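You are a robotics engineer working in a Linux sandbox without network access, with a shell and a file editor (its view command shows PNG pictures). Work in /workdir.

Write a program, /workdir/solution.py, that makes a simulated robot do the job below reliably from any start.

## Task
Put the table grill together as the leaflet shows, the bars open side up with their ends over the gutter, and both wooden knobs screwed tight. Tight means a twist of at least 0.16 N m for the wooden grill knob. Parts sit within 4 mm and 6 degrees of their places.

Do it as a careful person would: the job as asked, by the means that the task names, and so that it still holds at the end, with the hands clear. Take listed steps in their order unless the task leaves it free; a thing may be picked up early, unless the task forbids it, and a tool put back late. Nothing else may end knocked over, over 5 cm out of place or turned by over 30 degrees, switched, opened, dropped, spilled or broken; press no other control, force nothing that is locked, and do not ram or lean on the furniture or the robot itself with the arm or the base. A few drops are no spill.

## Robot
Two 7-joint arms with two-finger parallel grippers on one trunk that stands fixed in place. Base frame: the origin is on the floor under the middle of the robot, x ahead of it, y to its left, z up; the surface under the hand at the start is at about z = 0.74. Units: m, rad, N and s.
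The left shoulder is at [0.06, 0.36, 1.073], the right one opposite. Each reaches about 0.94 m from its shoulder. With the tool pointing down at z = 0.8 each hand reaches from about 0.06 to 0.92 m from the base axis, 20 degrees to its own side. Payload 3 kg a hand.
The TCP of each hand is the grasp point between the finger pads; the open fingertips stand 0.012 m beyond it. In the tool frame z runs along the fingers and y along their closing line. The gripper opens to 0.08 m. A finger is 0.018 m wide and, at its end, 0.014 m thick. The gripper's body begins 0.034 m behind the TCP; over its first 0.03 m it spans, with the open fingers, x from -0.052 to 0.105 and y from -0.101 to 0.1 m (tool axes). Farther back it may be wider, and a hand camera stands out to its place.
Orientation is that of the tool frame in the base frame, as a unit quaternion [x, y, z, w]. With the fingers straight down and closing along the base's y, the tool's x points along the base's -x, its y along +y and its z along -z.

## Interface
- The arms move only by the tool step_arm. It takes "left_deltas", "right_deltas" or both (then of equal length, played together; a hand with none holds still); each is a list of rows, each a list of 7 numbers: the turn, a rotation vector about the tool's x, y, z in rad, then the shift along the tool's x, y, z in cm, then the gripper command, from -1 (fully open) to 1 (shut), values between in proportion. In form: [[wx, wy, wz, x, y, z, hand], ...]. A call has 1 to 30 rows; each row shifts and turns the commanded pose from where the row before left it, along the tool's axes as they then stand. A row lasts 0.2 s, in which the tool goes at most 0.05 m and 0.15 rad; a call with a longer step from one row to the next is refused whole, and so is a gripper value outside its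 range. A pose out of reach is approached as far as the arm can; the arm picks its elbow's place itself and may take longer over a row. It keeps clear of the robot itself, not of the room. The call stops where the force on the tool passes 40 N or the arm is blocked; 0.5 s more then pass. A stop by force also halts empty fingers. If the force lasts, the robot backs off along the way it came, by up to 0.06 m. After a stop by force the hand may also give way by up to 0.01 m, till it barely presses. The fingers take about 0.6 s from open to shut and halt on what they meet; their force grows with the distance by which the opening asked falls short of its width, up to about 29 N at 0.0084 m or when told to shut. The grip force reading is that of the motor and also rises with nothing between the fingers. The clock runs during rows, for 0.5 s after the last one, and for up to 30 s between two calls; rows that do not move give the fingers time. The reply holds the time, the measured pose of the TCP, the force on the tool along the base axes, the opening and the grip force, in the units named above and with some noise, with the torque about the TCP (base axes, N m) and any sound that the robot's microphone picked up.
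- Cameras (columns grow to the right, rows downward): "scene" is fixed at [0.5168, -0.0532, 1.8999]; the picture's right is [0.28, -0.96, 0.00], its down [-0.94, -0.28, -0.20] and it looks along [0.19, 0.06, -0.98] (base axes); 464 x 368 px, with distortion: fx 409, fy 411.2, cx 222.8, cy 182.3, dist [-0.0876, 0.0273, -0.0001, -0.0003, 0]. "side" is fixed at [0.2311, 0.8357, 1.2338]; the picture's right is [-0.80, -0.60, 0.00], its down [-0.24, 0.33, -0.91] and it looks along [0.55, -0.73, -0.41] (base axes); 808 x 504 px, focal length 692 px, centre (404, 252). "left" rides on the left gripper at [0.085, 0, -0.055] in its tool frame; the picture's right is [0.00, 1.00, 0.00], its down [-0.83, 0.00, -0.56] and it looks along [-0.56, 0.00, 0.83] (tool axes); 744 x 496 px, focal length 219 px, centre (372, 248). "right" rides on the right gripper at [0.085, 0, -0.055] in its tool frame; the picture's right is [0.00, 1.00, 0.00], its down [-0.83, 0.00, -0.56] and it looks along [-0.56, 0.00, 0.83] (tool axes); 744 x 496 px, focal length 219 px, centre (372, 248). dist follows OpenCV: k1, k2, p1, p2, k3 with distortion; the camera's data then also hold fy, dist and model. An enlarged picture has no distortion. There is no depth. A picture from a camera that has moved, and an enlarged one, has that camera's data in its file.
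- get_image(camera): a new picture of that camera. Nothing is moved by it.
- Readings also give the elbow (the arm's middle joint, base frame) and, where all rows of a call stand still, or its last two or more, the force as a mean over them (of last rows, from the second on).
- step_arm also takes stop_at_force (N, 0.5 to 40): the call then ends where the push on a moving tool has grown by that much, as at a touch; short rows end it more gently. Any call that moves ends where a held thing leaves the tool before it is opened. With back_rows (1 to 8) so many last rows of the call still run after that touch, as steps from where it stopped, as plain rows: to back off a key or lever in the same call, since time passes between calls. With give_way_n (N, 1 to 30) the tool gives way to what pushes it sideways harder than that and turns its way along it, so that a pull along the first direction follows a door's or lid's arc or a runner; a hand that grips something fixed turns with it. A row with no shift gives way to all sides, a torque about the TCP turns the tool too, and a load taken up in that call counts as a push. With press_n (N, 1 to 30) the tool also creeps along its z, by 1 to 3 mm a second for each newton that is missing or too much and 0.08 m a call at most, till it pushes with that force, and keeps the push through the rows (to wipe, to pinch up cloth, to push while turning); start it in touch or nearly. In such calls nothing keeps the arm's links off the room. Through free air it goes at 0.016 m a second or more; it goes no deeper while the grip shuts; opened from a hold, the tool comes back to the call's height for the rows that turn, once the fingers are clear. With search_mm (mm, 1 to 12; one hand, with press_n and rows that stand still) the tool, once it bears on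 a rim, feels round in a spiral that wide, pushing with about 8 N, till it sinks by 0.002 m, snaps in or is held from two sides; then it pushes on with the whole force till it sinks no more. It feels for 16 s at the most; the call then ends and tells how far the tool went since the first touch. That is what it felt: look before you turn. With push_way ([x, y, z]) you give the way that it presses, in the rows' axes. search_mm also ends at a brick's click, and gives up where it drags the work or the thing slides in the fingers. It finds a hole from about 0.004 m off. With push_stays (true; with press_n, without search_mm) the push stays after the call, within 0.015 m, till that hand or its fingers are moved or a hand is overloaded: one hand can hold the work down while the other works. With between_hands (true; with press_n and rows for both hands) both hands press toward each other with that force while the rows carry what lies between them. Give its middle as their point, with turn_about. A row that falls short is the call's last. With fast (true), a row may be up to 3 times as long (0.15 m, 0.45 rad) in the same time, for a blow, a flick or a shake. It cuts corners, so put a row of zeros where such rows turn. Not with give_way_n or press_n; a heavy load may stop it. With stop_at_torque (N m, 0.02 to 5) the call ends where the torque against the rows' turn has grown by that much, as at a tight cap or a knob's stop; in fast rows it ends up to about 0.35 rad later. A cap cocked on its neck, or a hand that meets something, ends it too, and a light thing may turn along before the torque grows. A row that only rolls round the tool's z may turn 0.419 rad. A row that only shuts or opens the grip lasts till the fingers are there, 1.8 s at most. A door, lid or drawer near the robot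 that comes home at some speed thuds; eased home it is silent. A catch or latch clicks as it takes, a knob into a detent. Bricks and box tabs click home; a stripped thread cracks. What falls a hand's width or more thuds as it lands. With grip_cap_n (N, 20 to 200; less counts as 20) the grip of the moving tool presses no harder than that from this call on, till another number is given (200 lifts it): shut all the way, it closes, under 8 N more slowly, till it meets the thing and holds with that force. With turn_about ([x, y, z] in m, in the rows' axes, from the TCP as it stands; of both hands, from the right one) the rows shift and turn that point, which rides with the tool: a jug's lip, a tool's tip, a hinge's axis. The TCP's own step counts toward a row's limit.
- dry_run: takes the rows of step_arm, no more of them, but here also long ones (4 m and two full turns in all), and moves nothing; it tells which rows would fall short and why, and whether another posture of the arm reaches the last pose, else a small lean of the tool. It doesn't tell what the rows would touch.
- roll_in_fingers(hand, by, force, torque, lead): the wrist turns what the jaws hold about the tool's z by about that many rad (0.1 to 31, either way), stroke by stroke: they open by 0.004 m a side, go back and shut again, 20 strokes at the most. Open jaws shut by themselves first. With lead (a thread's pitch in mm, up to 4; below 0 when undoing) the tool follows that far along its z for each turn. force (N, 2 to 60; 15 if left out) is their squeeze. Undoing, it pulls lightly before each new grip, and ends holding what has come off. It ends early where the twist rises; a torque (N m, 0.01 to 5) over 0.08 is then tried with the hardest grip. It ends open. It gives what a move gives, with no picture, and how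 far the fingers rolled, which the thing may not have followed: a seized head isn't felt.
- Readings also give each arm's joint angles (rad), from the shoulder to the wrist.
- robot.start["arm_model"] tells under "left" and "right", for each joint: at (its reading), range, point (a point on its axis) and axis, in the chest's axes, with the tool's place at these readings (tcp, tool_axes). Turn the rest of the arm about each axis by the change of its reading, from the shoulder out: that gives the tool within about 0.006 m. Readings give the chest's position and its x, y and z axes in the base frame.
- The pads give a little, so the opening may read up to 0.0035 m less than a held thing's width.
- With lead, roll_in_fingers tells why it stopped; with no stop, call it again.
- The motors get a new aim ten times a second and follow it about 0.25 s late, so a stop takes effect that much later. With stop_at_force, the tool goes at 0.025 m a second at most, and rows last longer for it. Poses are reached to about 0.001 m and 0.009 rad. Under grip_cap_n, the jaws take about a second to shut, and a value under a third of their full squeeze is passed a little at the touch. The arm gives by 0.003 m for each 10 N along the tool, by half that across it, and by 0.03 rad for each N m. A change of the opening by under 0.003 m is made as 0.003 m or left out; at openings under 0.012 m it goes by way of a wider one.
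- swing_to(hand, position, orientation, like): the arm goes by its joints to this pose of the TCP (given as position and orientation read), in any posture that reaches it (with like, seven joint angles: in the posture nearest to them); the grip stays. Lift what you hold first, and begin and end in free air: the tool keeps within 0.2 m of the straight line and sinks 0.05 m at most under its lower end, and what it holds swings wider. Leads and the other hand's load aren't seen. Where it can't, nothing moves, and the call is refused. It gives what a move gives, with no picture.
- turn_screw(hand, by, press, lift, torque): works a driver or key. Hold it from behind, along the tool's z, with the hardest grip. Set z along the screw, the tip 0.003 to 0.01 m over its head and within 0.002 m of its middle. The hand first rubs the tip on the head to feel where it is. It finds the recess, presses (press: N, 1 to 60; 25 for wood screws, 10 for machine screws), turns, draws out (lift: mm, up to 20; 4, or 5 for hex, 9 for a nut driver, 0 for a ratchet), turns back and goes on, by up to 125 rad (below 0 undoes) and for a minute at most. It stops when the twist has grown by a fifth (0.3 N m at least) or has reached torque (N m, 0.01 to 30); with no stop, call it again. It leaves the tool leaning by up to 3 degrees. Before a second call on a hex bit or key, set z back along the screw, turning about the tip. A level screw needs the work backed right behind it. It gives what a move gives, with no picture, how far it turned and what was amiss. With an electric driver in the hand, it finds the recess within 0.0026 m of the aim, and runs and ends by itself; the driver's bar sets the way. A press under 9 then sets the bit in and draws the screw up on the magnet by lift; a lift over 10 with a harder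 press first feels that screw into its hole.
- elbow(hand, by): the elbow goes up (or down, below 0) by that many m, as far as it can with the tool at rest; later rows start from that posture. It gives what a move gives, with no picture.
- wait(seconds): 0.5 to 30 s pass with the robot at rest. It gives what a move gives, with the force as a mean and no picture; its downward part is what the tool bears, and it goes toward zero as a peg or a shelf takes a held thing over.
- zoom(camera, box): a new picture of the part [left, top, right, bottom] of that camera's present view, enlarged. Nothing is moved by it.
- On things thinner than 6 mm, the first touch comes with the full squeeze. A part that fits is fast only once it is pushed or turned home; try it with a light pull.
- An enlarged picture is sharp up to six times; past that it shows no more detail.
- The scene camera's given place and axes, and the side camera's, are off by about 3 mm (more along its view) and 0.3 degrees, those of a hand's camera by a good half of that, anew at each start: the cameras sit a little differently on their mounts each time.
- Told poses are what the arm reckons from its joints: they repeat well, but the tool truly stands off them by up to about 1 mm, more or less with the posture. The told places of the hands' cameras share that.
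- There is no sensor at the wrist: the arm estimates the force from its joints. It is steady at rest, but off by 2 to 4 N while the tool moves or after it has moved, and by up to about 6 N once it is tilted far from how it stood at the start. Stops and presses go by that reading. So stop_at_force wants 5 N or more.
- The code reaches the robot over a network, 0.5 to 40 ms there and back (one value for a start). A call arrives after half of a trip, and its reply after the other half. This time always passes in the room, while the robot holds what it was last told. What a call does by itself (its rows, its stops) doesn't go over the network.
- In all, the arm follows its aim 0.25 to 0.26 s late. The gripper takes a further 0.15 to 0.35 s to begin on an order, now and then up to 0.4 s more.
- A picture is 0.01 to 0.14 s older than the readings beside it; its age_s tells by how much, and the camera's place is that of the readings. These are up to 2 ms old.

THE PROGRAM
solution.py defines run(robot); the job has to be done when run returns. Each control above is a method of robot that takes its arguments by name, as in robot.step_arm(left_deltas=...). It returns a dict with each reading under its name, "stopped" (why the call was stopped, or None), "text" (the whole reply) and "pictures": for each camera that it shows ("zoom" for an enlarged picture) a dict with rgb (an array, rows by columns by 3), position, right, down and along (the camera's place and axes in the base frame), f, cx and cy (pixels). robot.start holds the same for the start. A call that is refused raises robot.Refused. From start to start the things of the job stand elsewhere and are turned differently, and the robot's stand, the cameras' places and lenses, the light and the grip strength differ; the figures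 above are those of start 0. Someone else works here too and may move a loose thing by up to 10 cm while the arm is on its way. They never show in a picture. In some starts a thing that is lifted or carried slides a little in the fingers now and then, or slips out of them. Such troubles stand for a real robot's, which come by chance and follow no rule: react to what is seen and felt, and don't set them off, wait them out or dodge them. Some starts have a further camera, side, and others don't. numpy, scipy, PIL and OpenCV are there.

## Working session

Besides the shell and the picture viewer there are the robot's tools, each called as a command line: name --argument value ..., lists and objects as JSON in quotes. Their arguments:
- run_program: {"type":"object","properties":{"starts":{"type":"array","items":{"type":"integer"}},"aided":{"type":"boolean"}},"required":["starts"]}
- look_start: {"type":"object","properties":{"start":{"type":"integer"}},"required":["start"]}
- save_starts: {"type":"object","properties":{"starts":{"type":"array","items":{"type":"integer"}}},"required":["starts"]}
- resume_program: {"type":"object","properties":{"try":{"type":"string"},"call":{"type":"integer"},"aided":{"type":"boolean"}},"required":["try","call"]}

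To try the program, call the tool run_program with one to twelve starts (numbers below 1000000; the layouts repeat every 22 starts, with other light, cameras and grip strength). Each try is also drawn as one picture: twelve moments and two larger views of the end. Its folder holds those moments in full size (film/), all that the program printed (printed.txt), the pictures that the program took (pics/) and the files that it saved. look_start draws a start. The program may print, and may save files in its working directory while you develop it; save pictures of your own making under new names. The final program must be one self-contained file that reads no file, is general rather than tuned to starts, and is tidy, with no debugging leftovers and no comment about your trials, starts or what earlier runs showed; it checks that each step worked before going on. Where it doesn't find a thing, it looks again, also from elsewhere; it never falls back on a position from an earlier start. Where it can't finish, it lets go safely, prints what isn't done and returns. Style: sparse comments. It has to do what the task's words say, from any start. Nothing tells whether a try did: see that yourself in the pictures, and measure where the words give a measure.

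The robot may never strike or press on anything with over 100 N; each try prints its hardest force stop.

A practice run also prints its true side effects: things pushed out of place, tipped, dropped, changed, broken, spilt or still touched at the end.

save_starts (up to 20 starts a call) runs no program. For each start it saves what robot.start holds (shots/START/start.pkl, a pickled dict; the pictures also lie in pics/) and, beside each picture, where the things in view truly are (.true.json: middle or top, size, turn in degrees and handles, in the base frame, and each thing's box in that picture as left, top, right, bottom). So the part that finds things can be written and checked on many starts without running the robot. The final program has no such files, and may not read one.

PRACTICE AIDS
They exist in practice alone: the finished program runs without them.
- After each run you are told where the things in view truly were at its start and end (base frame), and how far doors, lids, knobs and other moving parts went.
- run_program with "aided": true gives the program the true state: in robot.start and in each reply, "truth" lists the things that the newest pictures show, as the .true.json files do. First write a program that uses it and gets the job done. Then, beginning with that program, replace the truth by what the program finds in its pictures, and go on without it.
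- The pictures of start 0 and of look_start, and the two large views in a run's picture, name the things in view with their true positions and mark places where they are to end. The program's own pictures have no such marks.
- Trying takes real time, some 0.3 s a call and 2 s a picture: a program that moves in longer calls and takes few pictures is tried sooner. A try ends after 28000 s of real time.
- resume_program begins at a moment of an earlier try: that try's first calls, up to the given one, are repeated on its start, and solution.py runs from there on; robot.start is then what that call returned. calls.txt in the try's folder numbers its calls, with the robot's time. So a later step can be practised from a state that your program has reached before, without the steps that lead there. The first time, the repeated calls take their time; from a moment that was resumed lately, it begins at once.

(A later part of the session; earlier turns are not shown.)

```bash
cd /workdir; cp out/final_047.py solution.py; wc -l src/*; cat dev/build.py; cat src/60_job.py
```

```text
    85 src/00_head.py
    81 src/05_dev.py
   217 src/10_shapes.py
   383 src/20_vision.py
   270 src/30_robot.py
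   312 src/40_bench.py
   488 src/50_plan.py
   563 src/60_job.py
  2399 total
import glob,sys,re
def text(dev=True,upto='99'):
    s=''.join(open(f).read() for f in sorted(glob.glob('/workdir/src/[0-9]*.py')) if f.split('/')[-1][:2]<=upto and (dev or 'dev' not in f.split('/')[-1]))
    if not dev: s=''.join(l for l in s.splitlines(True) if not l.rstrip().endswith('# DEV'))
    return s
if __name__=='__main__':
    open('/workdir/solution.py','w').write(text('final' not in sys.argv))


# ---------------------------------------------------------------- the job

class Job:
    def __init__(self, robot):
        self.rig = Rig(robot)
        self.body = self.room = None
        self.parts, self.lost, self.failed, self.shunned = [], [], [], []
        self.filled, self.tight = {}, set()
        self.retreats = 0

    @property
    def things(self):
        held = [arm.load for arm in self.rig.arms]
        return [thing for thing in [self.body] + self.parts if thing and thing not in held]

    @property
    def assembly(self):
        return [self.body, *self.filled.values()]

    @property
    def loose(self):
        return [part for part in self.things[1:] if part not in self.filled.values()]

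    @property
    def aboard(self):
        """The parts that lie in or on the body, in their places or not."""
        return [part for part in self.things[1:] if bottom(part.solid, part.T) > TABLE + 15
                and (abs(apply(inv(self.body.T), part.place)[:2]) < (192, 123)).all()]

    def strays(self, kind):
        return [part for part in self.aboard if part.kind is kind and part not in self.assembly]

    @property
    def ceiling(self):
        return max([TABLE + 88] + [apply(thing.T, thing.solid.corners)[:, 2].max() for thing in self.things])

    @property
    def undone(self):
        return [slot for step in STEPS for slot in step if slot not in (self.tight if slot.kind is KNOB else self.filled)]

    @property
    def carrier(self):
        return next((arm for arm in self.rig.arms if arm.load), None)

    # Moving about

    def aloft(self, arm, T):
        """That pose, raised till hand and load clear all that stands on the table."""
        low = bottom(hand_solid(80), T) - 8
        if arm.load:
            low = min(low, bottom(arm.load.solid, T @ arm.in_hand))
        return raised(T, max(0, self.ceiling + 12 - low))

    def travel(self, arm, goal):
        """Goes over everything to the goal: straight where the arm can follow, else by its joints and higher."""
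        way = [self.aloft(arm, arm.T), self.aloft(arm, goal), goal]
        if not arm.parked and not self.rig.shortfall(arm, way):
            return self.rig.move({arm: way}, 35 if arm.load else 45)
        self.rise(arm)
        for via in (goal, shift(y=150 * arm.side) @ goal, tool_down((600, 330 * arm.side, TABLE))):
            if self.rig.swing(arm, arm.overhead(via)):
                break
        if 'other arm' in self.rig.shortfall(arm, way[1:]):
            raise Trouble('the other arm is in the way')
        self.rig.move({arm: way[1:]})

    def rise(self, arm):
        if arm.T[2, 3] < SWING_HEIGHT - 20:
            self.rig.play({arm: arm.through([self.aloft(arm, arm.T), arm.overhead(arm.T)])})
        arm.parked = False

    def park(self, arm):
        """Takes the hand to where its camera overlooks the grill; with a load, aside but still over the table."""
        if arm.load:
            self.travel(arm, self.aloft(arm, pose((700, 400 * arm.side, TABLE), arm.T[:3, :3])))
        elif not arm.parked:
            goal = tool_down((360, 420 * arm.side, TABLE + 280), -45 * arm.side, 30)
            self.rise(arm)
            self.rig.swing(arm, goal)
            self.rig.move({arm: [goal]})
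            arm.parked = True

    def withdraw(self):
        """Takes the hands back and up from whatever they were at."""
        rig = self.rig
        rig.play({arm: [arm.T] for arm in rig.arms})
        for arm in rig.arms:
            if arm.load and not arm.holds(arm.grasp):
                self.lost.append(Thing(arm.load.kind, arm.load.origin))
                arm.load = None
            if not arm.load and arm.opening == 0:
                rig.grip({arm: min(80, 2 * round(arm.width / 2) + 8)})
            if not arm.load and not arm.parked:
                rig.play({arm: arm.through([arm.T @ shift(z=-45)], 15)})
        rig.play({arm: arm.through([self.aloft(arm, arm.T)], 15) for arm in rig.arms})

    # Looking

    def survey(self):
        """Finds the body and, with both hands free, all the parts that are not in their places yet."""
        rig = self.rig
        for arm in sorted(rig.arms, key=lambda arm: -arm.side * arm.T[1, 3]):
            self.park(arm)
        if not self.body:
            for arm in rig.arms:
                rig.calibrate(arm)
        free = [arm for arm in rig.arms if not arm.load]
        scene = rig.mosaic(TABLE_LOW, TABLE_HIGH)
        afar = [rig.look(arm, grid((540, -280), (940, 240), 100, TABLE + 40)) for arm in free]
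        views = []
        aside = 12 * (self.body is not None) * RANDOM.uniform(-2, 2)
        for x, y, z, pitch, near in ((750, 330, 280, -12, 80), (700, 165, 260, -8, -120)):
            for arm in free:
                arm.opening = 80
                self.travel(arm, tool_down((x - abs(aside), y * arm.side + aside, TABLE + z), 0, pitch))
                views.append(rig.look(arm, grid((540, near), (980, 600), 20, TABLE) * (1, arm.side, 1)))
        if self.body:
            self.fit_body([scene] + afar + views)
        if not self.body or self.body.match < BODY.merit:
            body = find_body(scene, afar + views, self.body, self.aboard)
            if body.match > max(BODY.merit - .05, self.body.match if self.body else 0):
                self.body = self.body or body
                self.shift_body(body.T)
            elif not self.body or self.body.match < BODY.merit - .1:
                raise Trouble('the body is not in sight')
        DEV.log('survey', DEV.say(self.body))  # DEV
        if self.carrier:
            return
        for view in [scene] + views[-2:]:
            balance_white(view, self.things)
        self.review([scene] + afar + views[-2:])
        known, earlier = self.assembly, self.loose + self.lost
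        search = Search([scene] + views, known, self.peer)
        self.parts = search.run(earlier)[1:]
        self.lost = list(filter(search.open_to, earlier))[-3:]
        self.room = Room(scene, self.things, self.room)
        DEV.log('  parts', [sum(p.kind is k for p in self.parts) for k in PARTS], *['\n      ' + DEV.say(p) for p in self.parts if p not in known and DEV.off(p)])  # DEV
        DEV.show('survey', [scene] + views, self.things)  # DEV

    def peer(self, thing):
        return [self.rig.look(arm, apply(thing.T, thing.solid.corners), 12) for arm in self.rig.arms]

    def review(self, views):
        """Strikes off the places that their parts have left."""
        covered = any(slot.kind is BAR for slot in self.filled)
        for slot, part in list(self.filled.items()):
            if covered and part.kind is BRICK:
                continue
            others = [thing for thing in self.things if thing is not part]
            there, anywhere = Thing(part.kind, part.T), Thing(part.kind, part.T)
            fit({there: resting(.7, .4, .5, .4)}, [copy.copy(view) for view in views], others)
            if covered and part.kind is BEARER and there.match > BEARER.merit - .3:
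                continue
            settle(anywhere, [copy.copy(view) for view in views], others, resting(1.5, 1, 1.5, 1.5), (3,))
            if part.kind in STEEL and anywhere.match < part.kind.merit - .08:
                lengthwise = spread((12, 1, 1), (1.5, 1, .7), part.T[:3, :3])
                settle(anywhere, [copy.copy(view) for view in views], others, lengthwise, (1.5, 3))
            DEV.log('  review', DEV.say(anywhere), slot.miss(anywhere, self.body), there.match)  # DEV
            best = anywhere if anywhere.match > there.match + .08 else there
            if best.match < part.kind.merit - .3 or not slot.holds(best, self.body):
                print(f'a {part.kind.name} has left its place')
                DEV.log('!!!!!!!! TROUBLE review', DEV.say(best))  # DEV
                part.T = best.T
                del self.filled[slot]
                self.tight.discard(slot)

    def shift_body(self, T):
        for thing in self.aboard:
            thing.T = T @ inv(self.body.T) @ thing.T
        self.body.T = T

    def fit_body(self, views):
        body = Thing(BODY, self.body.T)
        settle(body, views, self.parts, resting(1.5, .4, .5, .1), (1.5, 4), BODY.merit)
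        self.body.match = body.match
        if body.match > BODY.merit - .1:
            self.shift_body(body.T)
            for view in views:
                view.anchor()

    def sight_body(self, points=OUTLINE):
        """Fits the body anew to all three cameras' views of those points of it, and gives the views."""
        views = [self.rig.look(looker, apply(self.body.T, points), 15) for looker in (None, *self.rig.arms)]
        self.fit_body(views)
        DEV.log('  ', DEV.say(self.body))  # DEV
        if self.body.match < BODY.merit - .1:
            DEV.show('nobody', views, [self.body], self.parts)  # DEV
            raise Trouble('the body is not where it was')
        return views

    def sight_part(self, arm, thing, views):
        """Adds a view from that hand, and fits the thing and its neighbours to all the views."""
        views.append(self.rig.look(arm, apply(thing.T, thing.solid.corners), 30))
        settle(thing, views, self.things, resting(1.5, 5 if thing.kind is KNOB else 1, 1.5, 1.5), (1.4, 3), .45)
        near = [part for part in self.loose if clearance(thing.solid, thing.T, [part], 40) < 40]
        fit({part: resting(1.5, 3 if part.kind is KNOB else 1, 1.5, 1.5) for part in [thing] + near}, views, self.things)
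        fit({thing: spread(0, 0)}, views[-1:], self.things, blurs=[.7])
        DEV.log('  seen', DEV.say(thing))  # DEV
        if thing.match < thing.kind.merit - .2:
            DEV.show('gone', views, [thing], self.things)  # DEV
            raise Trouble(f'the {thing.kind.name} is not where it was')

    def sight_load(self, arm, views):
        """Finds how the load truly lies in the fingers."""
        load, axes = arm.load, arm.T[:3, :3]
        load.T = arm.T @ arm.in_hand
        if arm.grasp.rolls:
            load.T = rolled_right([load], views, self.things, range(-30, 31, 15)).T
        settle(load, views, self.things, spread((2, .5, 1.5), (1.5, 2, .5), axes), (1.5, 3, 6), load.kind.merit - .08)
        DEV.log('  held', DEV.say(load), 'slid', step_between(arm.in_hand, inv(arm.T) @ load.T) * (1, 1, 1, 57, 57, 57))  # DEV
        DEV.show('held', views, [load, self.body], self.things)  # DEV
        if load.match < load.kind.merit - .2 or not arm.holds(arm.grasp):
            raise Trouble(f'the {load.kind.name} is not in the fingers as it should be')
        arm.in_hand = inv(arm.T) @ load.T

    # Handling

    def bring_body(self):
        """Slides the body with both hands to where all its places are in reach; tells whether it did."""
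        rig, body, aboard = self.rig, self.body, self.aboard
        around = [part for part in self.loose if part not in aboard]
        goal = station(rig.arms, body, self.room, around)
        if goal is body.T:
            return False
        way = body_way(body, goal, self.room, around)
        grips = wall_grips(rig.arms, way, self.parts, functools.partial(self.misgiving, body))
        DEV.log('body way', [(*map(int, T[:2, 3]), int(heading(T[:3, 0]))) for T in way], [g.T[:3, 3] for g in grips.values()])  # DEV
        if not grips:
            return False
        # These count only for as long as the body stays where it is.
        self.failed += [(body.place, body.T @ grasp.T) for grasp in grips.values()]
        self.park(rig.right)
        for arm, grasp in grips.items():
            arm.opening = grasp.wide
            self.travel(arm, raised(body.T @ grasp.T, 60))
        self.sight_body()
        rig.move({arm: [raised(body.T @ grasp.T, 22)] for arm, grasp in grips.items()}, within=1.2)
        for arm, grasp in grips.items():
            if rig.feel(arm, body.T @ grasp.T, 7, 3) > 4:
                raise Trouble('a finger met the body')
        rig.grip({arm: 0 for arm in rig.arms})
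        if not all(arm.holds(grasp) for arm, grasp in grips.items()):
            raise Trouble('the body is not in the fingers')
        poses = sampled([body.T] + way[1:], 6, 1.5)
        held = {arm: inv(body.T) @ arm.T for arm in rig.arms}
        stopped = rig.play({arm: [T @ held[arm] for T in poses] for arm in rig.arms})
        DEV.log('slid', stopped, [(arm.width, arm.squeeze, arm.force, gap(arm.T, goal @ held[arm])) for arm in rig.arms])  # DEV
        self.shift_body(min(poses, key=lambda T: sum(gap(arm.T, T @ held[arm])[0] for arm in rig.arms)))
        rig.grip({arm: grasp.wide for arm, grasp in grips.items()})
        rig.move({arm: [raised(arm.T, 60)] for arm in rig.arms})
        self.sight_body()
        if stopped:
            raise Trouble('the body did not follow')
        return True

    def reach_round(self, arm, thing, grasp):
        """Brings the open fingers down round the thing, as the hand's camera shows it."""
        rig, views = self.rig, []

        def aim():
            for slack in (0, 1.5):
                _, T, opening = take_cost(arm, thing, grasp, self.things, self.room, slack)
                if T is not None:
                    arm.opening = opening
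                    return T
            raise Trouble(f'there is no room to take the {thing.kind.name} so')

        self.failed.append((thing.place, thing.T @ grasp.T))
        self.park(rig.other(arm))
        self.travel(arm, raised(aim(), 110))
        self.sight_part(arm, thing, views)
        rig.move({arm: [raised(aim(), 42)]})
        self.sight_part(arm, thing, views)
        DEV.show('pick', views, [thing], self.things)  # DEV
        T = aim()
        between_jaws = unit(UP - T[2, 1] * T[:3, 1])
        rig.move({arm: [shift(*between_jaws * (32 if thing.kind is KNOB else 22)) @ T]}, within=1)
        short = rig.feel(arm, T, 7, 2.5)
        if short >= 3:
            short = rig.feel(arm, T, 7, 1.5)
        DEV.log('  down', short, step_between(T, arm.T)[:3], arm.force, arm.width)  # DEV
        if short < 3:
            rig.grip({arm: 0})
            DEV.log('  shut', arm.width, arm.squeeze, arm.force)  # DEV
        if short >= 3 or not arm.holds(grasp):
            raise Trouble(f'the fingers did not get round the {thing.kind.name}')
        self.failed.pop()

    def pick(self, arm, thing, twin, grasp):
        thing.T = thing.T @ twin
        self.reach_round(arm, thing, grasp)
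        thing.origin, move = thing.T, way_out(thing, self.assembly)
        arm.take(thing, grasp)
        DEV.log('  way out', move)  # DEV
        if move is not None and move.any():
            self.rig.move({arm: [shift(*move) @ arm.T]}, 8)
        self.rig.move({arm: [raised(arm.T, 30)]}, 15)
        DEV.drop(self, arm)  # DEV

    def release(self, arm):
        arm.load = None
        self.rig.grip({arm: max(arm.grasp.release, arm.width + 3.5)})
        self.rig.move({arm: [raised(arm.T, 60)]}, 20)

    def shove(self, arm, start, move):
        """Slides a part along the table under the shut fingertips."""
        rig, arm.opening = self.rig, 2
        self.park(rig.other(arm))
        self.travel(arm, raised(start, 25))
        if 3 < rig.feel(arm, raised(start, -9), 6, 1.5) < 15:
            pressed = raised(arm.T, -3)
            rig.play({arm: arm.through([pressed, shift(*move) @ pressed], 5)}, stop_at_force=25)
            DEV.log('  shoved', move, arm.force)  # DEV
        rig.move({arm: [raised(arm.T, 40)]}, 15)

    def secure_knobs(self):
        """Moves lying knobs back from the edge of their board, off which they would roll at the first jolt."""
        while self.retreats < 4:
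            brinks = [(self.room.brink(part), part) for part in self.loose if part.kind is KNOB]
            brink, knob = min(brinks + [(np.inf, None)], key=first)
            retreat = brink < 2 and Route(self, STEPS[-1][0]).best_retreat(knob)
            DEV.log('brinks', [b for b, _ in brinks], retreat and (knob.place, retreat[0].name, retreat[2].T[:3, 3], retreat[3]))  # DEV
            if not retreat:
                return
            self.retreats += 1
            arm, twin, grasp, move = retreat
            knob.T = knob.T @ twin
            self.reach_round(arm, knob, grasp)
            goal = shift(*move) @ arm.T
            self.rig.move({arm: [raised(arm.T, 5), raised(goal, 5)]}, 10)
            self.rig.feel(arm, raised(goal, -.5), 5, 1)
            knob.T = shift(*move) @ knob.T
            self.rig.grip({arm: grasp.wide})
            self.rig.move({arm: [raised(arm.T, 60)]}, 15)
            self.survey()

    def put_down(self, arm):
        """Sets the load down where it was taken, or else on a free part of the table."""
        T = resting_place(arm, self.things, self.room, self.shunned)
        self.shunned.append(T[:3, 3])
        self.park(self.rig.other(arm))
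        self.travel(arm, raised(T, 30 if self.room.admits(T) else 170))
        self.rig.feel(arm, raised(T, 20), 8, 5)
        if self.rig.feel(arm, raised(T, -12), 5, 1.5) > 30:
            raise Trouble(f'something is in the way of putting the {arm.load.kind.name} down')
        DEV.log('  put down', T[:3, 3], arm.T[:3, 3])  # DEV
        self.release(arm)
        self.shunned.pop()

    def pass_on(self, giver, twin, grasp):
        rig, taker, thing = self.rig, self.rig.other(giver), giver.load
        held, taken = inv(giver.in_hand), twin @ grasp.T
        M = meeting({giver: held, taker: taken}, self.ceiling, self.body)[1]
        if M is None:
            raise Trouble('the hands cannot meet')
        DEV.log('meeting', M[:3, 3], [(a.name, (M @ T)[:3, 2], (M @ T)[:3, 0], a.posture(M @ T)) for a, T in ((giver, held), (taker, taken))])  # DEV
        taker.opening = grasp.wide
        self.park(taker)
        self.travel(giver, M @ held)
        self.travel(taker, M @ taken @ shift(z=-90))
        self.sight_load(giver, [rig.look(arm, apply(thing.T, thing.solid.corners), 25) for arm in (taker, giver)])
        T = thing.T @ taken
        rig.move({taker: [T @ shift(z=-35)]}, within=1)
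        short = rig.feel(taker, T, 7, 4)
        if short < 3:
            rig.grip({taker: 0})
        DEV.log('  in', short, step_between(T, taker.T)[:3], taker.force, giver.force, taker.width)  # DEV
        if short >= 3 or not taker.holds(grasp):
            raise Trouble('the hands did not meet')
        giver.load, thing.T = None, thing.T @ twin
        taker.take(thing, grasp)
        rig.grip({giver: giver.grasp.wide})
        rig.move({giver: [giver.T @ shift(z=-90)]}, 20)
        self.park(giver)

    def line_up(self, arm, slot):
        """Brings the load over its place as the cameras show both; gives the tool's pose for letting go."""
        rig = self.rig

        def aim(near=None):
            T = give_cost(arm, slot, self.body, arm.true_grasp, self.things, near)[1]
            if T is None:
                raise Trouble(f'the {slot.kind.name} cannot be put in as it is held')
            return T

        self.park(rig.other(arm))
        DEV.drop_late(self, arm, raised(aim(), 34))  # DEV
        self.travel(arm, raised(aim(), 34))
        for _ in range(4):
            self.sight_load(arm, self.sight_body(slot.surroundings))
            T = aim(arm.T)
            far, angle = gap(arm.T, raised(T, 34))
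            rig.move({arm: [raised(T, 34)]}, within=.9)
            if far < 5 and angle < 3:
                return T
        raise Trouble(f'the {slot.kind.name} does not stay put in the fingers')

    def lower(self, arm, T, slot):
        """Lets the load down to T, hopping it round about till it is felt and seen to be in."""
        rig, axes = self.rig, self.body.T[:3, :2]
        for offset in slot.hops:
            goal = shift(*axes @ offset) @ T
            if any(offset):
                up = raised(arm.T, 2.5)
                rig.play({arm: [up, pose((*goal[:2, 3], up[2, 3]), goal[:3, :3])]})
            short = rig.feel(arm, goal, 6, 1.5)
            DEV.log('  lowered', offset, short, step_between(goal, arm.T)[:3], arm.force)  # DEV
            if short < slot.slack:
                self.sight_load(arm, self.sight_body(slot.surroundings))
                DEV.log('  before', slot.offside(arm.load, self.body))  # DEV
                if slot.offside(arm.load, self.body) < 3:
                    return True
                if short < 2:
                    break
        rig.move({arm: [raised(T, 34)]}, 15)

    def put_in(self, arm, slot):
        load = arm.load
        if not any(self.lower(arm, self.line_up(arm, slot), slot) for _ in range(3)):
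            raise Trouble(f'the {slot.kind.name} does not go in')
        self.release(arm)
        load.T = self.body.T @ slot.nearest(load, self.body)
        load.T = raised(load.T, 8 * (slot.kind is KNOB))
        views = self.sight_body(slot.surroundings)
        settle(load, views, self.things, resting(1.5, 1, 1.5, 1.5), (1.5, 4), load.kind.merit - .08)
        DEV.log('  left', DEV.say(load), 'miss', slot.miss(load, self.body), (inv(self.body.T @ slot.T) @ load.T)[:3, 3])  # DEV
        DEV.show('left', views, [load, self.body], self.things)  # DEV
        if load.match < load.kind.merit - .22 or not slot.holds(load, self.body):
            raise Trouble(f'the {slot.kind.name} has not settled in its place')
        self.filled[slot] = load

    def tighten(self, slot):
        """Takes the knob on its stud from above and rolls it down till it is tight."""
        rig, knob = self.rig, self.filled.pop(slot)
        upright = raised(self.body.T @ slot.T, knob.place[2] - (self.body.T @ slot.T)[2, 3])
        _, arm, knob.T = min(((arm.strain(upright @ twin @ AXIAL.T) - 2 * (not arm.parked), arm, upright @ twin)
                              for arm in rig.arms for twin in KNOB.twins), key=first)
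        self.reach_round(arm, knob, AXIAL)
        rig.play({arm: [pose((*upright[:2, 3], arm.T[2, 3]), tool_down((0, 0, 0), heading(-arm.T[:3, 0]))[:3, :3])] * 2})
        # The knob slips in the fingers at a twist that goes with their strength.
        twist = float(np.clip(.0105 * arm.squeeze, 1.25 * TIGHT, 1.75 * TIGHT))
        for _ in range(5):
            reply = rig.call('roll_in_fingers', hand=arm.name, by=31, force=15, torque=twist, lead=PITCH)
            DEV.log('  rolled', step_between(upright @ AXIAL.T, arm.T)[:3], arm.force, arm.width)  # DEV
            if reply['stopped']:
                break
        for torque in DEV.torques: rig.call('roll_in_fingers', hand=arm.name, by=3, force=15, torque=torque, lead=PITCH)  # DEV
        rig.grip({arm: 50})
        rig.move({arm: [raised(arm.T, 60)]}, 20)
        knob.T = self.body.T @ slot.T
        views = self.sight_body(slot.surroundings)
        settle(knob, views, self.things, resting(1, 0, 2, 1.5), (1.5, 3), .4)
        DEV.log('  left', DEV.say(knob), 'miss', slot.miss(knob, self.body), (inv(self.body.T @ slot.T) @ knob.T)[:3, 3])  # DEV
        seated = slot.holds(knob, self.body) and apply(inv(self.body.T @ slot.T), knob.place)[0] < 3
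        if knob.match < KNOB.merit - .2 or not seated or 'torque' not in (reply['stopped'] or ''):
            raise Trouble('the knob has not gone down tight')
        self.filled[slot] = knob
        self.tight.add(slot)

    # The steps

    def misgiving(self, thing, T):
        """How much speaks against taking the thing with the tool in that pose, for having failed there."""
        return sum(3 + 5 * np.exp(-np.hypot(*np.divide(gap(T, tool), (8, 15))) ** 2)
                   for place, tool in self.failed if norm(place - thing.place) < 7)

    def fetch(self, route):
        """Takes up a part for the route's slot; one that is hemmed in is slid into the open first."""
        for shoves in range(3):
            parts = [part for part in self.loose if part.kind is route.kind]
            if not parts:
                raise Trouble(f'no {route.kind.name} is in sight')
            place = apply(self.body.T, route.slot.T[:3, 3])
            parts = sorted(self.strays(route.kind), key=lambda part: norm(part.place - place))[:1] or parts
            cost, take = route.best_take(parts)
            hemmed = cost > AWKWARD or self.misgiving(take[1], LEVEL) > {BRICK: 1, KNOB: 5}.get(route.kind, np.inf)
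            if not take or hemmed and not shoves:
                shove = route.best_shove(parts, cost)
                if shove:
                    self.shove(*shove)
                    self.survey()
                    continue
            if take:
                DEV.log('plan', cost, take[0].name, take[1].place, take[3].T[:3, 3], take[3].T[:3, 2])  # DEV
                return self.pick(*take)
            if not self.bring_body():
                break
            route.known.clear()
        raise Trouble(f'no {route.kind.name} can be taken')

    def fill(self, slot):
        DEV.log('== fill', slot.kind.name, slot.T[:3, 3])  # DEV
        route = Route(self, slot)
        for part in self.loose:
            if part.kind is slot.kind and slot.holds(part, self.body):
                self.filled[slot] = part
                return
        if not self.carrier:
            self.fetch(route)
        for passes in (2, 1):
            arm = self.carrier
            step = route.onward(arm, arm.grasp, passes)[1] or route.onward(arm, arm.true_grasp, passes)[1]
            if step:
                self.pass_on(arm, *step)
        self.put_in(self.carrier, slot)

    def work(self):
        self.survey()
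        if not self.filled and not self.carrier:
            self.secure_knobs()
            self.bring_body()
        begun = len(self.undone)
        for step in STEPS:
            slots = [slot for slot in step if slot in self.undone]
            if step is STEPS[-1] and len(self.undone) < begun:
                self.survey()
                if self.undone != slots:
                    raise Trouble('the grill is not ready for its knobs')
            for slot in sorted(slots, key=lambda slot: apply(self.body.T, slot.T[:3, 3])[1]):
                if slot not in self.filled:
                    self.fill(slot)
                if slot.kind is KNOB:
                    self.tighten(slot)
        self.survey()
        if self.undone:
            raise Trouble('the grill is not complete')
        self.stand_clear()

    def stand_clear(self):
        if self.carrier:
            self.put_down(self.carrier)
        for arm in sorted(self.rig.arms, key=lambda arm: -arm.side * arm.T[1, 3]):
            self.park(arm)

    def give_up(self):
        for _ in range(3):
            try:
                self.withdraw()
                self.stand_clear()
                break
            except Trouble as trouble:
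                print('Setback:', trouble)
        missing = collections.Counter(slot.kind.name for slot in self.undone)
        print('Not done:', ', '.join(f'{count} x {name}' for name, count in missing.items()) or 'the last check')


def run(robot):
    job, setbacks = Job(robot), collections.Counter()
    while max(setbacks.values(), default=0) < 9:
        try:
            if setbacks:
                job.withdraw()
            if job.carrier and setbacks[len(job.undone)] >= 2:
                job.put_down(job.carrier)
            return job.work()
        except Exception as trouble:
            print('Setback:', trouble)
            DEV.log('!!!!!!!! TROUBLE', trouble)  # DEV
            isinstance(trouble, Trouble) or DEV.log('!!!!!!!! CRASH', __import__('traceback').format_exc())  # DEV
            setbacks[len(job.undone)] += 1
    job.give_up()
```

```bash
cd /workdir; cat src/40_bench.py
```

```text
# ---------------------------------------------------------------- what lies where

TABLE_LOW, TABLE_HIGH = (480, -680), (1000, 680)


def resting(along, about, rise=0, tilt=0):
    return spread((along, along, rise), (tilt, tilt, about))


def bottom(solid, T):
    return apply(T, solid.corners)[:, 2].min()


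def clearance(solid, T, others, most=10):
    """The least distance from a solid in that pose to those things; below 0 where they overlap."""
    for other in others:
        between = inv(T) @ other.T
        if norm(between[:3, 3]) < solid.radius + other.solid.radius + most:
            most = solid.nearest(apply(between, other.solid.points), most)
            most = other.solid.nearest(apply(inv(between), solid.points), most)
    return most


def balance_white(view, others):
    """Takes the commonest colour on the middle of the table for the table's."""
    points = grid((570, -300), (900, 300), 12, TABLE)
    colours = chroma(view.colours(points[view.shows(points, others)]))
    white = np.median(colours, 0)
    for radius in (.15, .06, .03, .03):
        off = norm(colours - white, axis=1)
        white = np.median(colours[off <= max(radius, np.percentile(off, 10))], 0)
    view.camera.white = white.astype(np.float32)


def find_body(scene, views, before=None, contents=()):
    """Finds the grill's body, and by it how the scene camera truly stands."""
    brackets = box((-126, -116, -106, 106, 116, 126), (-115, -108, -100), [46.3])

    def brightness(body):
        points = apply(body.T, brackets)
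        return np.concatenate([v.colours(points[v.shows(points, [body])])[:, 1] for v in [scene] + views]).mean()

    def inside(body):
        return [Thing(thing.kind, body.T @ inv(before.T) @ thing.T) for thing in contents]

    def right_way_round(T):
        return min((Thing(BODY, T @ twin) for twin in END_FOR_END),
                   key=lambda body: gap(body.T, before.T)[1] if contents else brightness(body))

    scene.doubt, bodies = spread(0, 0), []
    for T in Plan(scene, (500, -400), (950, 400), TABLE + 72, 4, rim=220).scan(BODY, LEVEL, TABLE, 4 if contents else 2):
        body = right_way_round(T)
        grope(body, [scene], resting(4, 1.2), inside(body), 500)
        fit({body: resting(3, 1, 5)}, [scene], inside(body))
        bodies.append(body)
    body = max(bodies, key=lambda body: body.match)
    told, rough = scene.T @ inv(scene.camera.fix), body.T
    grope(body, views, resting(6, .4, 4), inside(body))
    fit({body: resting(5, 1, 5)}, views, inside(body))
    scene.T, scene.doubt, scene.correction = body.T @ inv(rough) @ scene.T, spread(4, .3), np.zeros(6)
    # Only now do all the views agree well enough to tell on which side the dark brackets are.
    body = right_way_round(body.T)
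    fit({body: resting(3, 1, 3)}, views + [scene], inside(body))
    scene.camera.fix = inv(told) @ scene.T
    return body


def overlap(thing, other):
    if BODY in (thing.kind, other.kind):
        return clearance(thing.solid, thing.T, [other]) < -1.4
    along, off = other.T[:3, 0], thing.place - other.place
    # Long parts that lie in line, one over the other, are one and the same seen twice.
    if thing.kind in STEEL and other.kind in STEEL and abs(along @ thing.T[:3, 0]) > .99:
        if (abs(np.array([along, np.cross(UP, along), UP]) @ off) < (100, 6, 30)).all():
            return True
    inner = apply(inv(other.T) @ thing.T, thing.solid.spots * .75)
    return ((inner @ other.solid.hull[:, :3].T + other.solid.hull[:, 3]).max(1) < 1).mean() > .07


def judge(kind, T, views, others, tilt=None):
    """Fits a guessed part to the views that show it best; its merit tells how likely it is there."""
    thing = Thing(kind, T)
    spots = apply(T, thing.solid.spots[:30])
    shown = sorted(views[1:], key=lambda v: -v.shows(spots, others).mean() * v.focal / norm(v.eye - thing.place))
    views = [copy.copy(view) for view in views[:1] + shown[:2]]
    if tilt:
        doubt = resting(0, 12, 0, 2 * tilt) if kind is KNOB else resting(0, 1.5, 0, tilt)
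        sight, across = unit(thing.place - views[0].eye), unit(np.cross(UP, T[:3, 0] + .01))
        doubt[:3, :3] = np.c_[np.cross(across, UP) * (2 + kind.solid.radius / 30), across * 2, sight * 7]
        if tilt > 10:
            # One view shows neither how high a long part lies nor how it slants.
            doubt[3:, 3:] = np.c_[T[:3, 0], unit(np.cross(sight, T[:3, 0])), sight] * np.radians((tilt, tilt, 1.5))
            doubt[:3, :3] *= 1.5, 1, 2.5
            grope(thing, views, doubt, others, tries=2500)
            return judge(kind, thing.T, views, others, 5)
        grope(thing, views, doubt, others, tries=800)
    fit({thing: resting(2, 3, 3, 3)}, views, others)
    thing.merit = thing.match + .25 * min(tinted(thing, views, others), .6)
    return thing


def rolled_right(rivals, views, others, rolls=range(20, 360, 20)):
    """Of those guesses, and of the first rolled about its axis, the one that explains the most."""
    kind, T = rivals[0].kind, rivals[0].T
    rivals = rivals + [judge(kind, T @ turn('x', roll), views, others, 5) for roll in rolls]
    return max(rivals, key=lambda rival: explained(rival, views, others))


def slid_right(thing, views, others):
    """That long part's pose, shifted along its length to where its ends lie best on the edges."""
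    slid = Thing(thing.kind, thing.T)
    grope(slid, views, spread((35, 1, 1), (1, .5, .5), thing.T[:3, :3]), others, 3000)
    return slid.T


def tumbled_bricks(views, others):
    """Poses, however tilted, in which a brick covers the most of its colour that no known brick accounts for."""
    shares = []
    for view in views:
        share = likeness(chroma(cv2.blur(view.rgb, (3, 3))) - view.camera.white, (*BRICK.tint[:2], .15)) - .45
        for brick in (thing for thing in others if thing.kind is BRICK):
            outline = cv2.convexHull(view.project(apply(brick.T, 1.1 * brick.solid.corners)).astype(np.int32))
            share = np.minimum(share, cv2.fillConvexPoly(np.ones_like(share), outline, 0))
        shares.append(np.pad(share[1:-1, 1:-1], 1))
    size = np.subtract(TABLE_HIGH, TABLE_LOW) // 4
    plan = cv2.GaussianBlur(views[0].plan_view(TABLE_LOW, size, 4, TABLE + 45, shares[0]), (0, 0), 3)
    peaks = np.argwhere((plan == cv2.dilate(plan, np.ones((25, 25)))) & (plan > .1))
    for peak in sorted(peaks, key=lambda peak: -plan[tuple(peak)])[:3]:
        middle = np.r_[TABLE_LOW + 4 * peak[::-1], TABLE + 45]
        places, turns = middle + RANDOM.normal(size=(6000, 3)) * (15, 15, 20), Rotation.random(6000, RANDOM)
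        for width in 6 * .8 ** np.arange(12):
            axes, score = turns.as_matrix().transpose(0, 2, 1), 0
            points, normals = BRICK.solid.spots[:300] @ axes + places[:, None], BRICK.solid.normals[:300] @ axes
            for view, share in zip(views, shares):
                u, v = np.clip(view.project(points).round(), 0, view.size - 1).astype(int).T
                score += (share[v, u] * np.maximum(0, normals @ unit(view.eye - middle)).T).sum(0)
            best = np.repeat(np.argsort(-score)[:60], 20)
            jitter = RANDOM.normal(size=(len(best), 6)) * width * (np.arange(len(best)) % 20 > 0)[:, None]
            places, turns = places[best] + jitter[:, :3], Rotation.from_rotvec(jitter[:, 3:] / 30) * turns[best]
        yield pose(places[0], turns[0].as_matrix())


class Search:
    """Finds the parts that the views show besides the known things.

    The first view is the scene camera's; peer gives enlarged views of a doubtful thing.
    """
    # For each round: how many ways of lying are tried, how tilted a part may be, and how high it lies.
    ROUNDS = [(1, 1, 11), (2, 1, 11), (4, 2, 11), (1, 5, 11), (4, 5, 30), (4, 5, 78), (4, 5, 50), (4, 14, 60), (4, 14, 35)]

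    def __init__(self, views, known, peer):
        self.views, self.known, self.peer, self.guesses, self.weighed = views, known, peer, [], set()
        self.charted = [view.traced(known, known, 4) for view in views]
        for view in views:
            view.doubt = spread(0, 0)

    def likeliest(self, margin=0):
        """The best guesses that go together; a margin below 0 lets in rough ones that a closer look may mend."""
        found = list(self.known)
        for guess in sorted(self.guesses, key=lambda guess: guess.kind.merit - guess.merit):
            rough = margin < 0 and guess not in self.weighed
            wanted = sum(thing.kind is guess.kind for thing in found) < guess.kind.count + rough
            good = guess.merit > guess.kind.merit + (margin if rough else max(margin, 0))
            if wanted and good and not any(overlap(guess, thing) for thing in found[rough:]):
                found.append(guess)
        return found

    def sure(self):
        return [thing for thing in self.likeliest(.06)
                if thing in self.known or thing in self.weighed or thing.lean < 5]

    def judge(self, kind, T, others, tilt=None, closer=()):
        """The grill is full of straight edges, so a long part there has to show some of its own."""
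        guess = judge(kind, T, [*self.views, *closer], others, tilt)
        if kind in STEEL and guess.merit > .3 and norm(guess.place - self.known[0].place) < 260:
            edges = [view.edges[0] * view.traced([guess], others) for view in self.views]
            own = sum(found[charted == 0].sum() for found, charted in zip(edges, self.charted))
            guess.merit -= max(0, .42 - own / (sum(map(np.sum, edges)) + 1))
        return guess

    def guess(self, kind, T, others, tilt):
        guess = self.judge(kind, T, others, tilt)
        self.guesses.append(guess)
        # A bearer looks much the same a notch farther on, and a knob end for end.
        if kind is BEARER and guess.merit > .45:
            self.guesses += [self.judge(kind, guess.T @ shift(notch), others) for notch in (-42, 42)]
        if kind is KNOB and .2 < guess.merit < .6:
            self.guesses.append(self.judge(kind, guess.T @ turn('z', 180), others, max(tilt, 3)))

    def open_to(self, guess):
        """Whether a part of that kind is still sought, and none has surely been found in that place."""
        sure = self.sure()
        wanted = sum(thing.kind is guess.kind for thing in sure) < guess.kind.count
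        return wanted and not any(overlap(guess, thing) for thing in sure[1:])

    def weigh(self, guesses):
        """Looks closer at doubtful guesses; a long part's edges fit nearly as well in a wrong roll, so all are tried."""
        for guess in guesses:
            if guess in self.guesses and guess not in self.weighed and self.open_to(guess):
                closer, sure = self.peer(guess), self.sure()
                rivals = [other for other in self.guesses if other.kind is guess.kind and overlap(guess, other)]
                best = guess if guess.kind is KNOB else rolled_right([guess] + rivals, self.views + closer, sure)
                poses = [best.T] + [slid_right(best, self.views + closer, sure)] * (best.kind in STEEL)
                best = max((self.judge(best.kind, T, sure, closer=closer) for T in poses), key=lambda thing: thing.merit)
                DEV.log('  weighed', DEV.say(guess), guess.merit, '->', DEV.say(best), best.merit)  # DEV
                self.guesses = [other for other in self.guesses if other in sure or other not in rivals] + [best]
                self.weighed.add(best)

    def scour(self, thing):
        """Seeks a part round about where it was last, in each view that shows that place."""
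        sure, middle = self.sure(), thing.place[:2]
        for view in self.views:
            if view.shows(thing.place[None])[0]:
                plan = Plan(view, middle - 70, middle + 70, TABLE + 28, 2)
                for rest in thing.kind.rests:
                    for T in plan.scan(thing.kind, rest, TABLE + 14, 2, sure):
                        self.guess(thing.kind, T, sure, 5)

    def seek_fallen(self):
        """A brick may have tumbled any way, and a bar may lie anywhere along its notches."""
        sure = self.sure()
        if sum(thing.kind is BRICK for thing in sure) < BRICK.count:
            for T, roll in itertools.product(tumbled_bricks(self.views, sure), range(0, 180, 20)):
                self.guess(BRICK, T @ turn('x', roll), sure, 5)
        if any(thing.kind is BEARER for thing in self.known):
            for bar in filter(self.open_to, [Thing(BAR, self.known[0].T @ slot.T) for slot in STEPS[-2]]):
                self.guess(BAR, slid_right(bar, self.views, sure), sure, 0)

    def run(self, earlier):
        middle, tried = self.known[0].place[:2], collections.defaultdict(list)
        table = Plan(self.views[0], TABLE_LOW, TABLE_HIGH, TABLE + 32, 2, known=self.known)
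        grill = Plan(self.views[0], middle - (150, 250), middle + (150, 250), TABLE + 80, 2, known=self.known)
        recalled = [self.judge(thing.kind, thing.T, self.known) for thing in earlier]
        self.guesses += recalled
        for number, (rests, tilt, height) in enumerate(self.ROUNDS):
            if number == 2:
                self.seek_fallen()
                for thing in filter(self.open_to, earlier):
                    self.scour(thing)
            if number >= 2:
                self.weigh(self.likeliest(-.1) + recalled)
            sure, found = self.sure(), self.likeliest()
            masked = [thing for thing in sure if height < 20 or thing not in self.known]
            for kind in PARTS if tilt < 10 else STEEL:
                missing = kind.count - sum(thing.kind is kind for thing in (sure if height < 20 else found))
                for rest in kind.rests[:rests] * (missing > 0):
                    plan, most = (table, missing + 5 + rests) if height < 40 else (grill, 14)
                    poses = plan.scan(kind, rest, TABLE + height, most, masked, tried[kind] * (tilt < 5))
                    tried[kind] += poses
                    for T in poses:
                        self.guess(kind, T, sure, tilt)
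        self.weigh(self.likeliest(-.1))
        return self.likeliest()


class Room:
    """How far each place on the table is from its edge and from all that stands there but the things of the job."""
    STEP = 4

    def __init__(self, scene, things, before=None):
        corners = np.vstack([apply(thing.T, thing.solid.corners)[:, :2] for thing in things])
        self.ground = before.ground if before else ConvexHull(corners).equations
        size = np.subtract(TABLE_HIGH, TABLE_LOW) // self.STEP
        rgb = scene.plan_view(TABLE_LOW, size, self.STEP, TABLE, cv2.blur(scene.rgb, (3, 3)))
        bare = (likeness(chroma(rgb) - scene.camera.white, TABLE_TINT) > .1) & (rgb.min(2) > 0)
        points = grid(TABLE_LOW, np.subtract(TABLE_HIGH, self.STEP), self.STEP, TABLE)
        free = bare | (abs(apply(inv(things[0].T), points)[:, :2]) < (149, 94)).all(1).reshape(size).T
        knobs = np.zeros_like(free)
        for thing in things:
            back = inv(thing.T)
            hidden = thing.solid.hides(apply(back, scene.eye), apply(back, points), 6).reshape(size).T
            free |= hidden & (bottom(thing.solid, thing.T) < TABLE + 4 or thing.place[2] > TABLE + 45)
            knobs |= hidden & (thing.kind is KNOB)
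        _, patches, sizes, _ = cv2.connectedComponentsWithStats(cv2.medianBlur(np.uint8(~free & ~knobs), 5))
        self.patches = [points[patches.T.ravel() == k, :2] for k in range(1, len(sizes)) if sizes[k, cv2.CC_STAT_AREA] > 400]
        free = cv2.medianBlur(free.astype(np.uint8), 5)
        edge = int(np.median(free[len(free) // 5:-len(free) // 5].argmax(1)))
        free[:, :edge], self.front = 0, TABLE_LOW[0] + self.STEP * edge
        self.distances = self.STEP * cv2.distanceTransform(np.pad(free, 1), cv2.DIST_L2, 5)[1:-1, 1:-1]
        cv2.imwrite('room.png', np.hstack([rgb[..., ::-1], np.repeat(np.clip(self.distances * 2 + 60. * free, 0, 255)[..., None], 3, 2).astype(np.uint8)]))  # DEV

    def around(self, points):
        cells = np.round((points[..., :2] - TABLE_LOW) / self.STEP).astype(int)
        cells = np.clip(cells, 0, np.array(self.distances.shape[::-1]) - 1)
        return self.distances[cells[..., 1], cells[..., 0]]

    def beyond(self, points):
        """How far those points are beyond the ground that the parts first stood on, where there may be taller things."""
        return np.maximum(0, (points[:, :2] @ self.ground[:, :2].T + self.ground[:, 2]).max(1))

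    def overhang(self, T):
        return self.beyond(apply(T, box([0], (-101, 101), [-34]))).max()

    def admits(self, T):
        """Whether all of the hand stays over that ground or well over bare table."""
        corners = apply(T, hand_solid(80).corners)
        return ((self.beyond(corners) == 0) | (self.around(corners) > 30) | (corners[:, 2] > TABLE + 200)).all()

    def obstructs(self, T, opening):
        """Whether the fingertips come down to the table where it is not bare."""
        tips = apply(T, box((-9, 9), np.outer((-1, 1), (opening / 2, opening / 2 + 14)).ravel(), (0, 12)))
        return (self.around(tips[tips[:, 2] < TABLE + 13]) <= self.STEP).any()

    def brink(self, knob, move=0):
        """How far a knob, shifted by move, stays from the edge of the board it lies on if it rolls a little."""
        if abs(knob.T[2, 0]) > .5 or not TABLE + 22 < knob.place[2] < TABLE + 35 or not self.patches:
            return np.inf
        sides = ConvexHull(min(self.patches, key=lambda patch: norm(patch - knob.place[:2], axis=1).min())).equations
        ends = apply(knob.T, np.array([5, 0, 0])) + move + np.outer((-16, 16), unit(np.cross(UP, knob.T[:3, 0])))
        return -(ends[:, :2] @ sides[:, :2].T + sides[:, 2]).max()
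```

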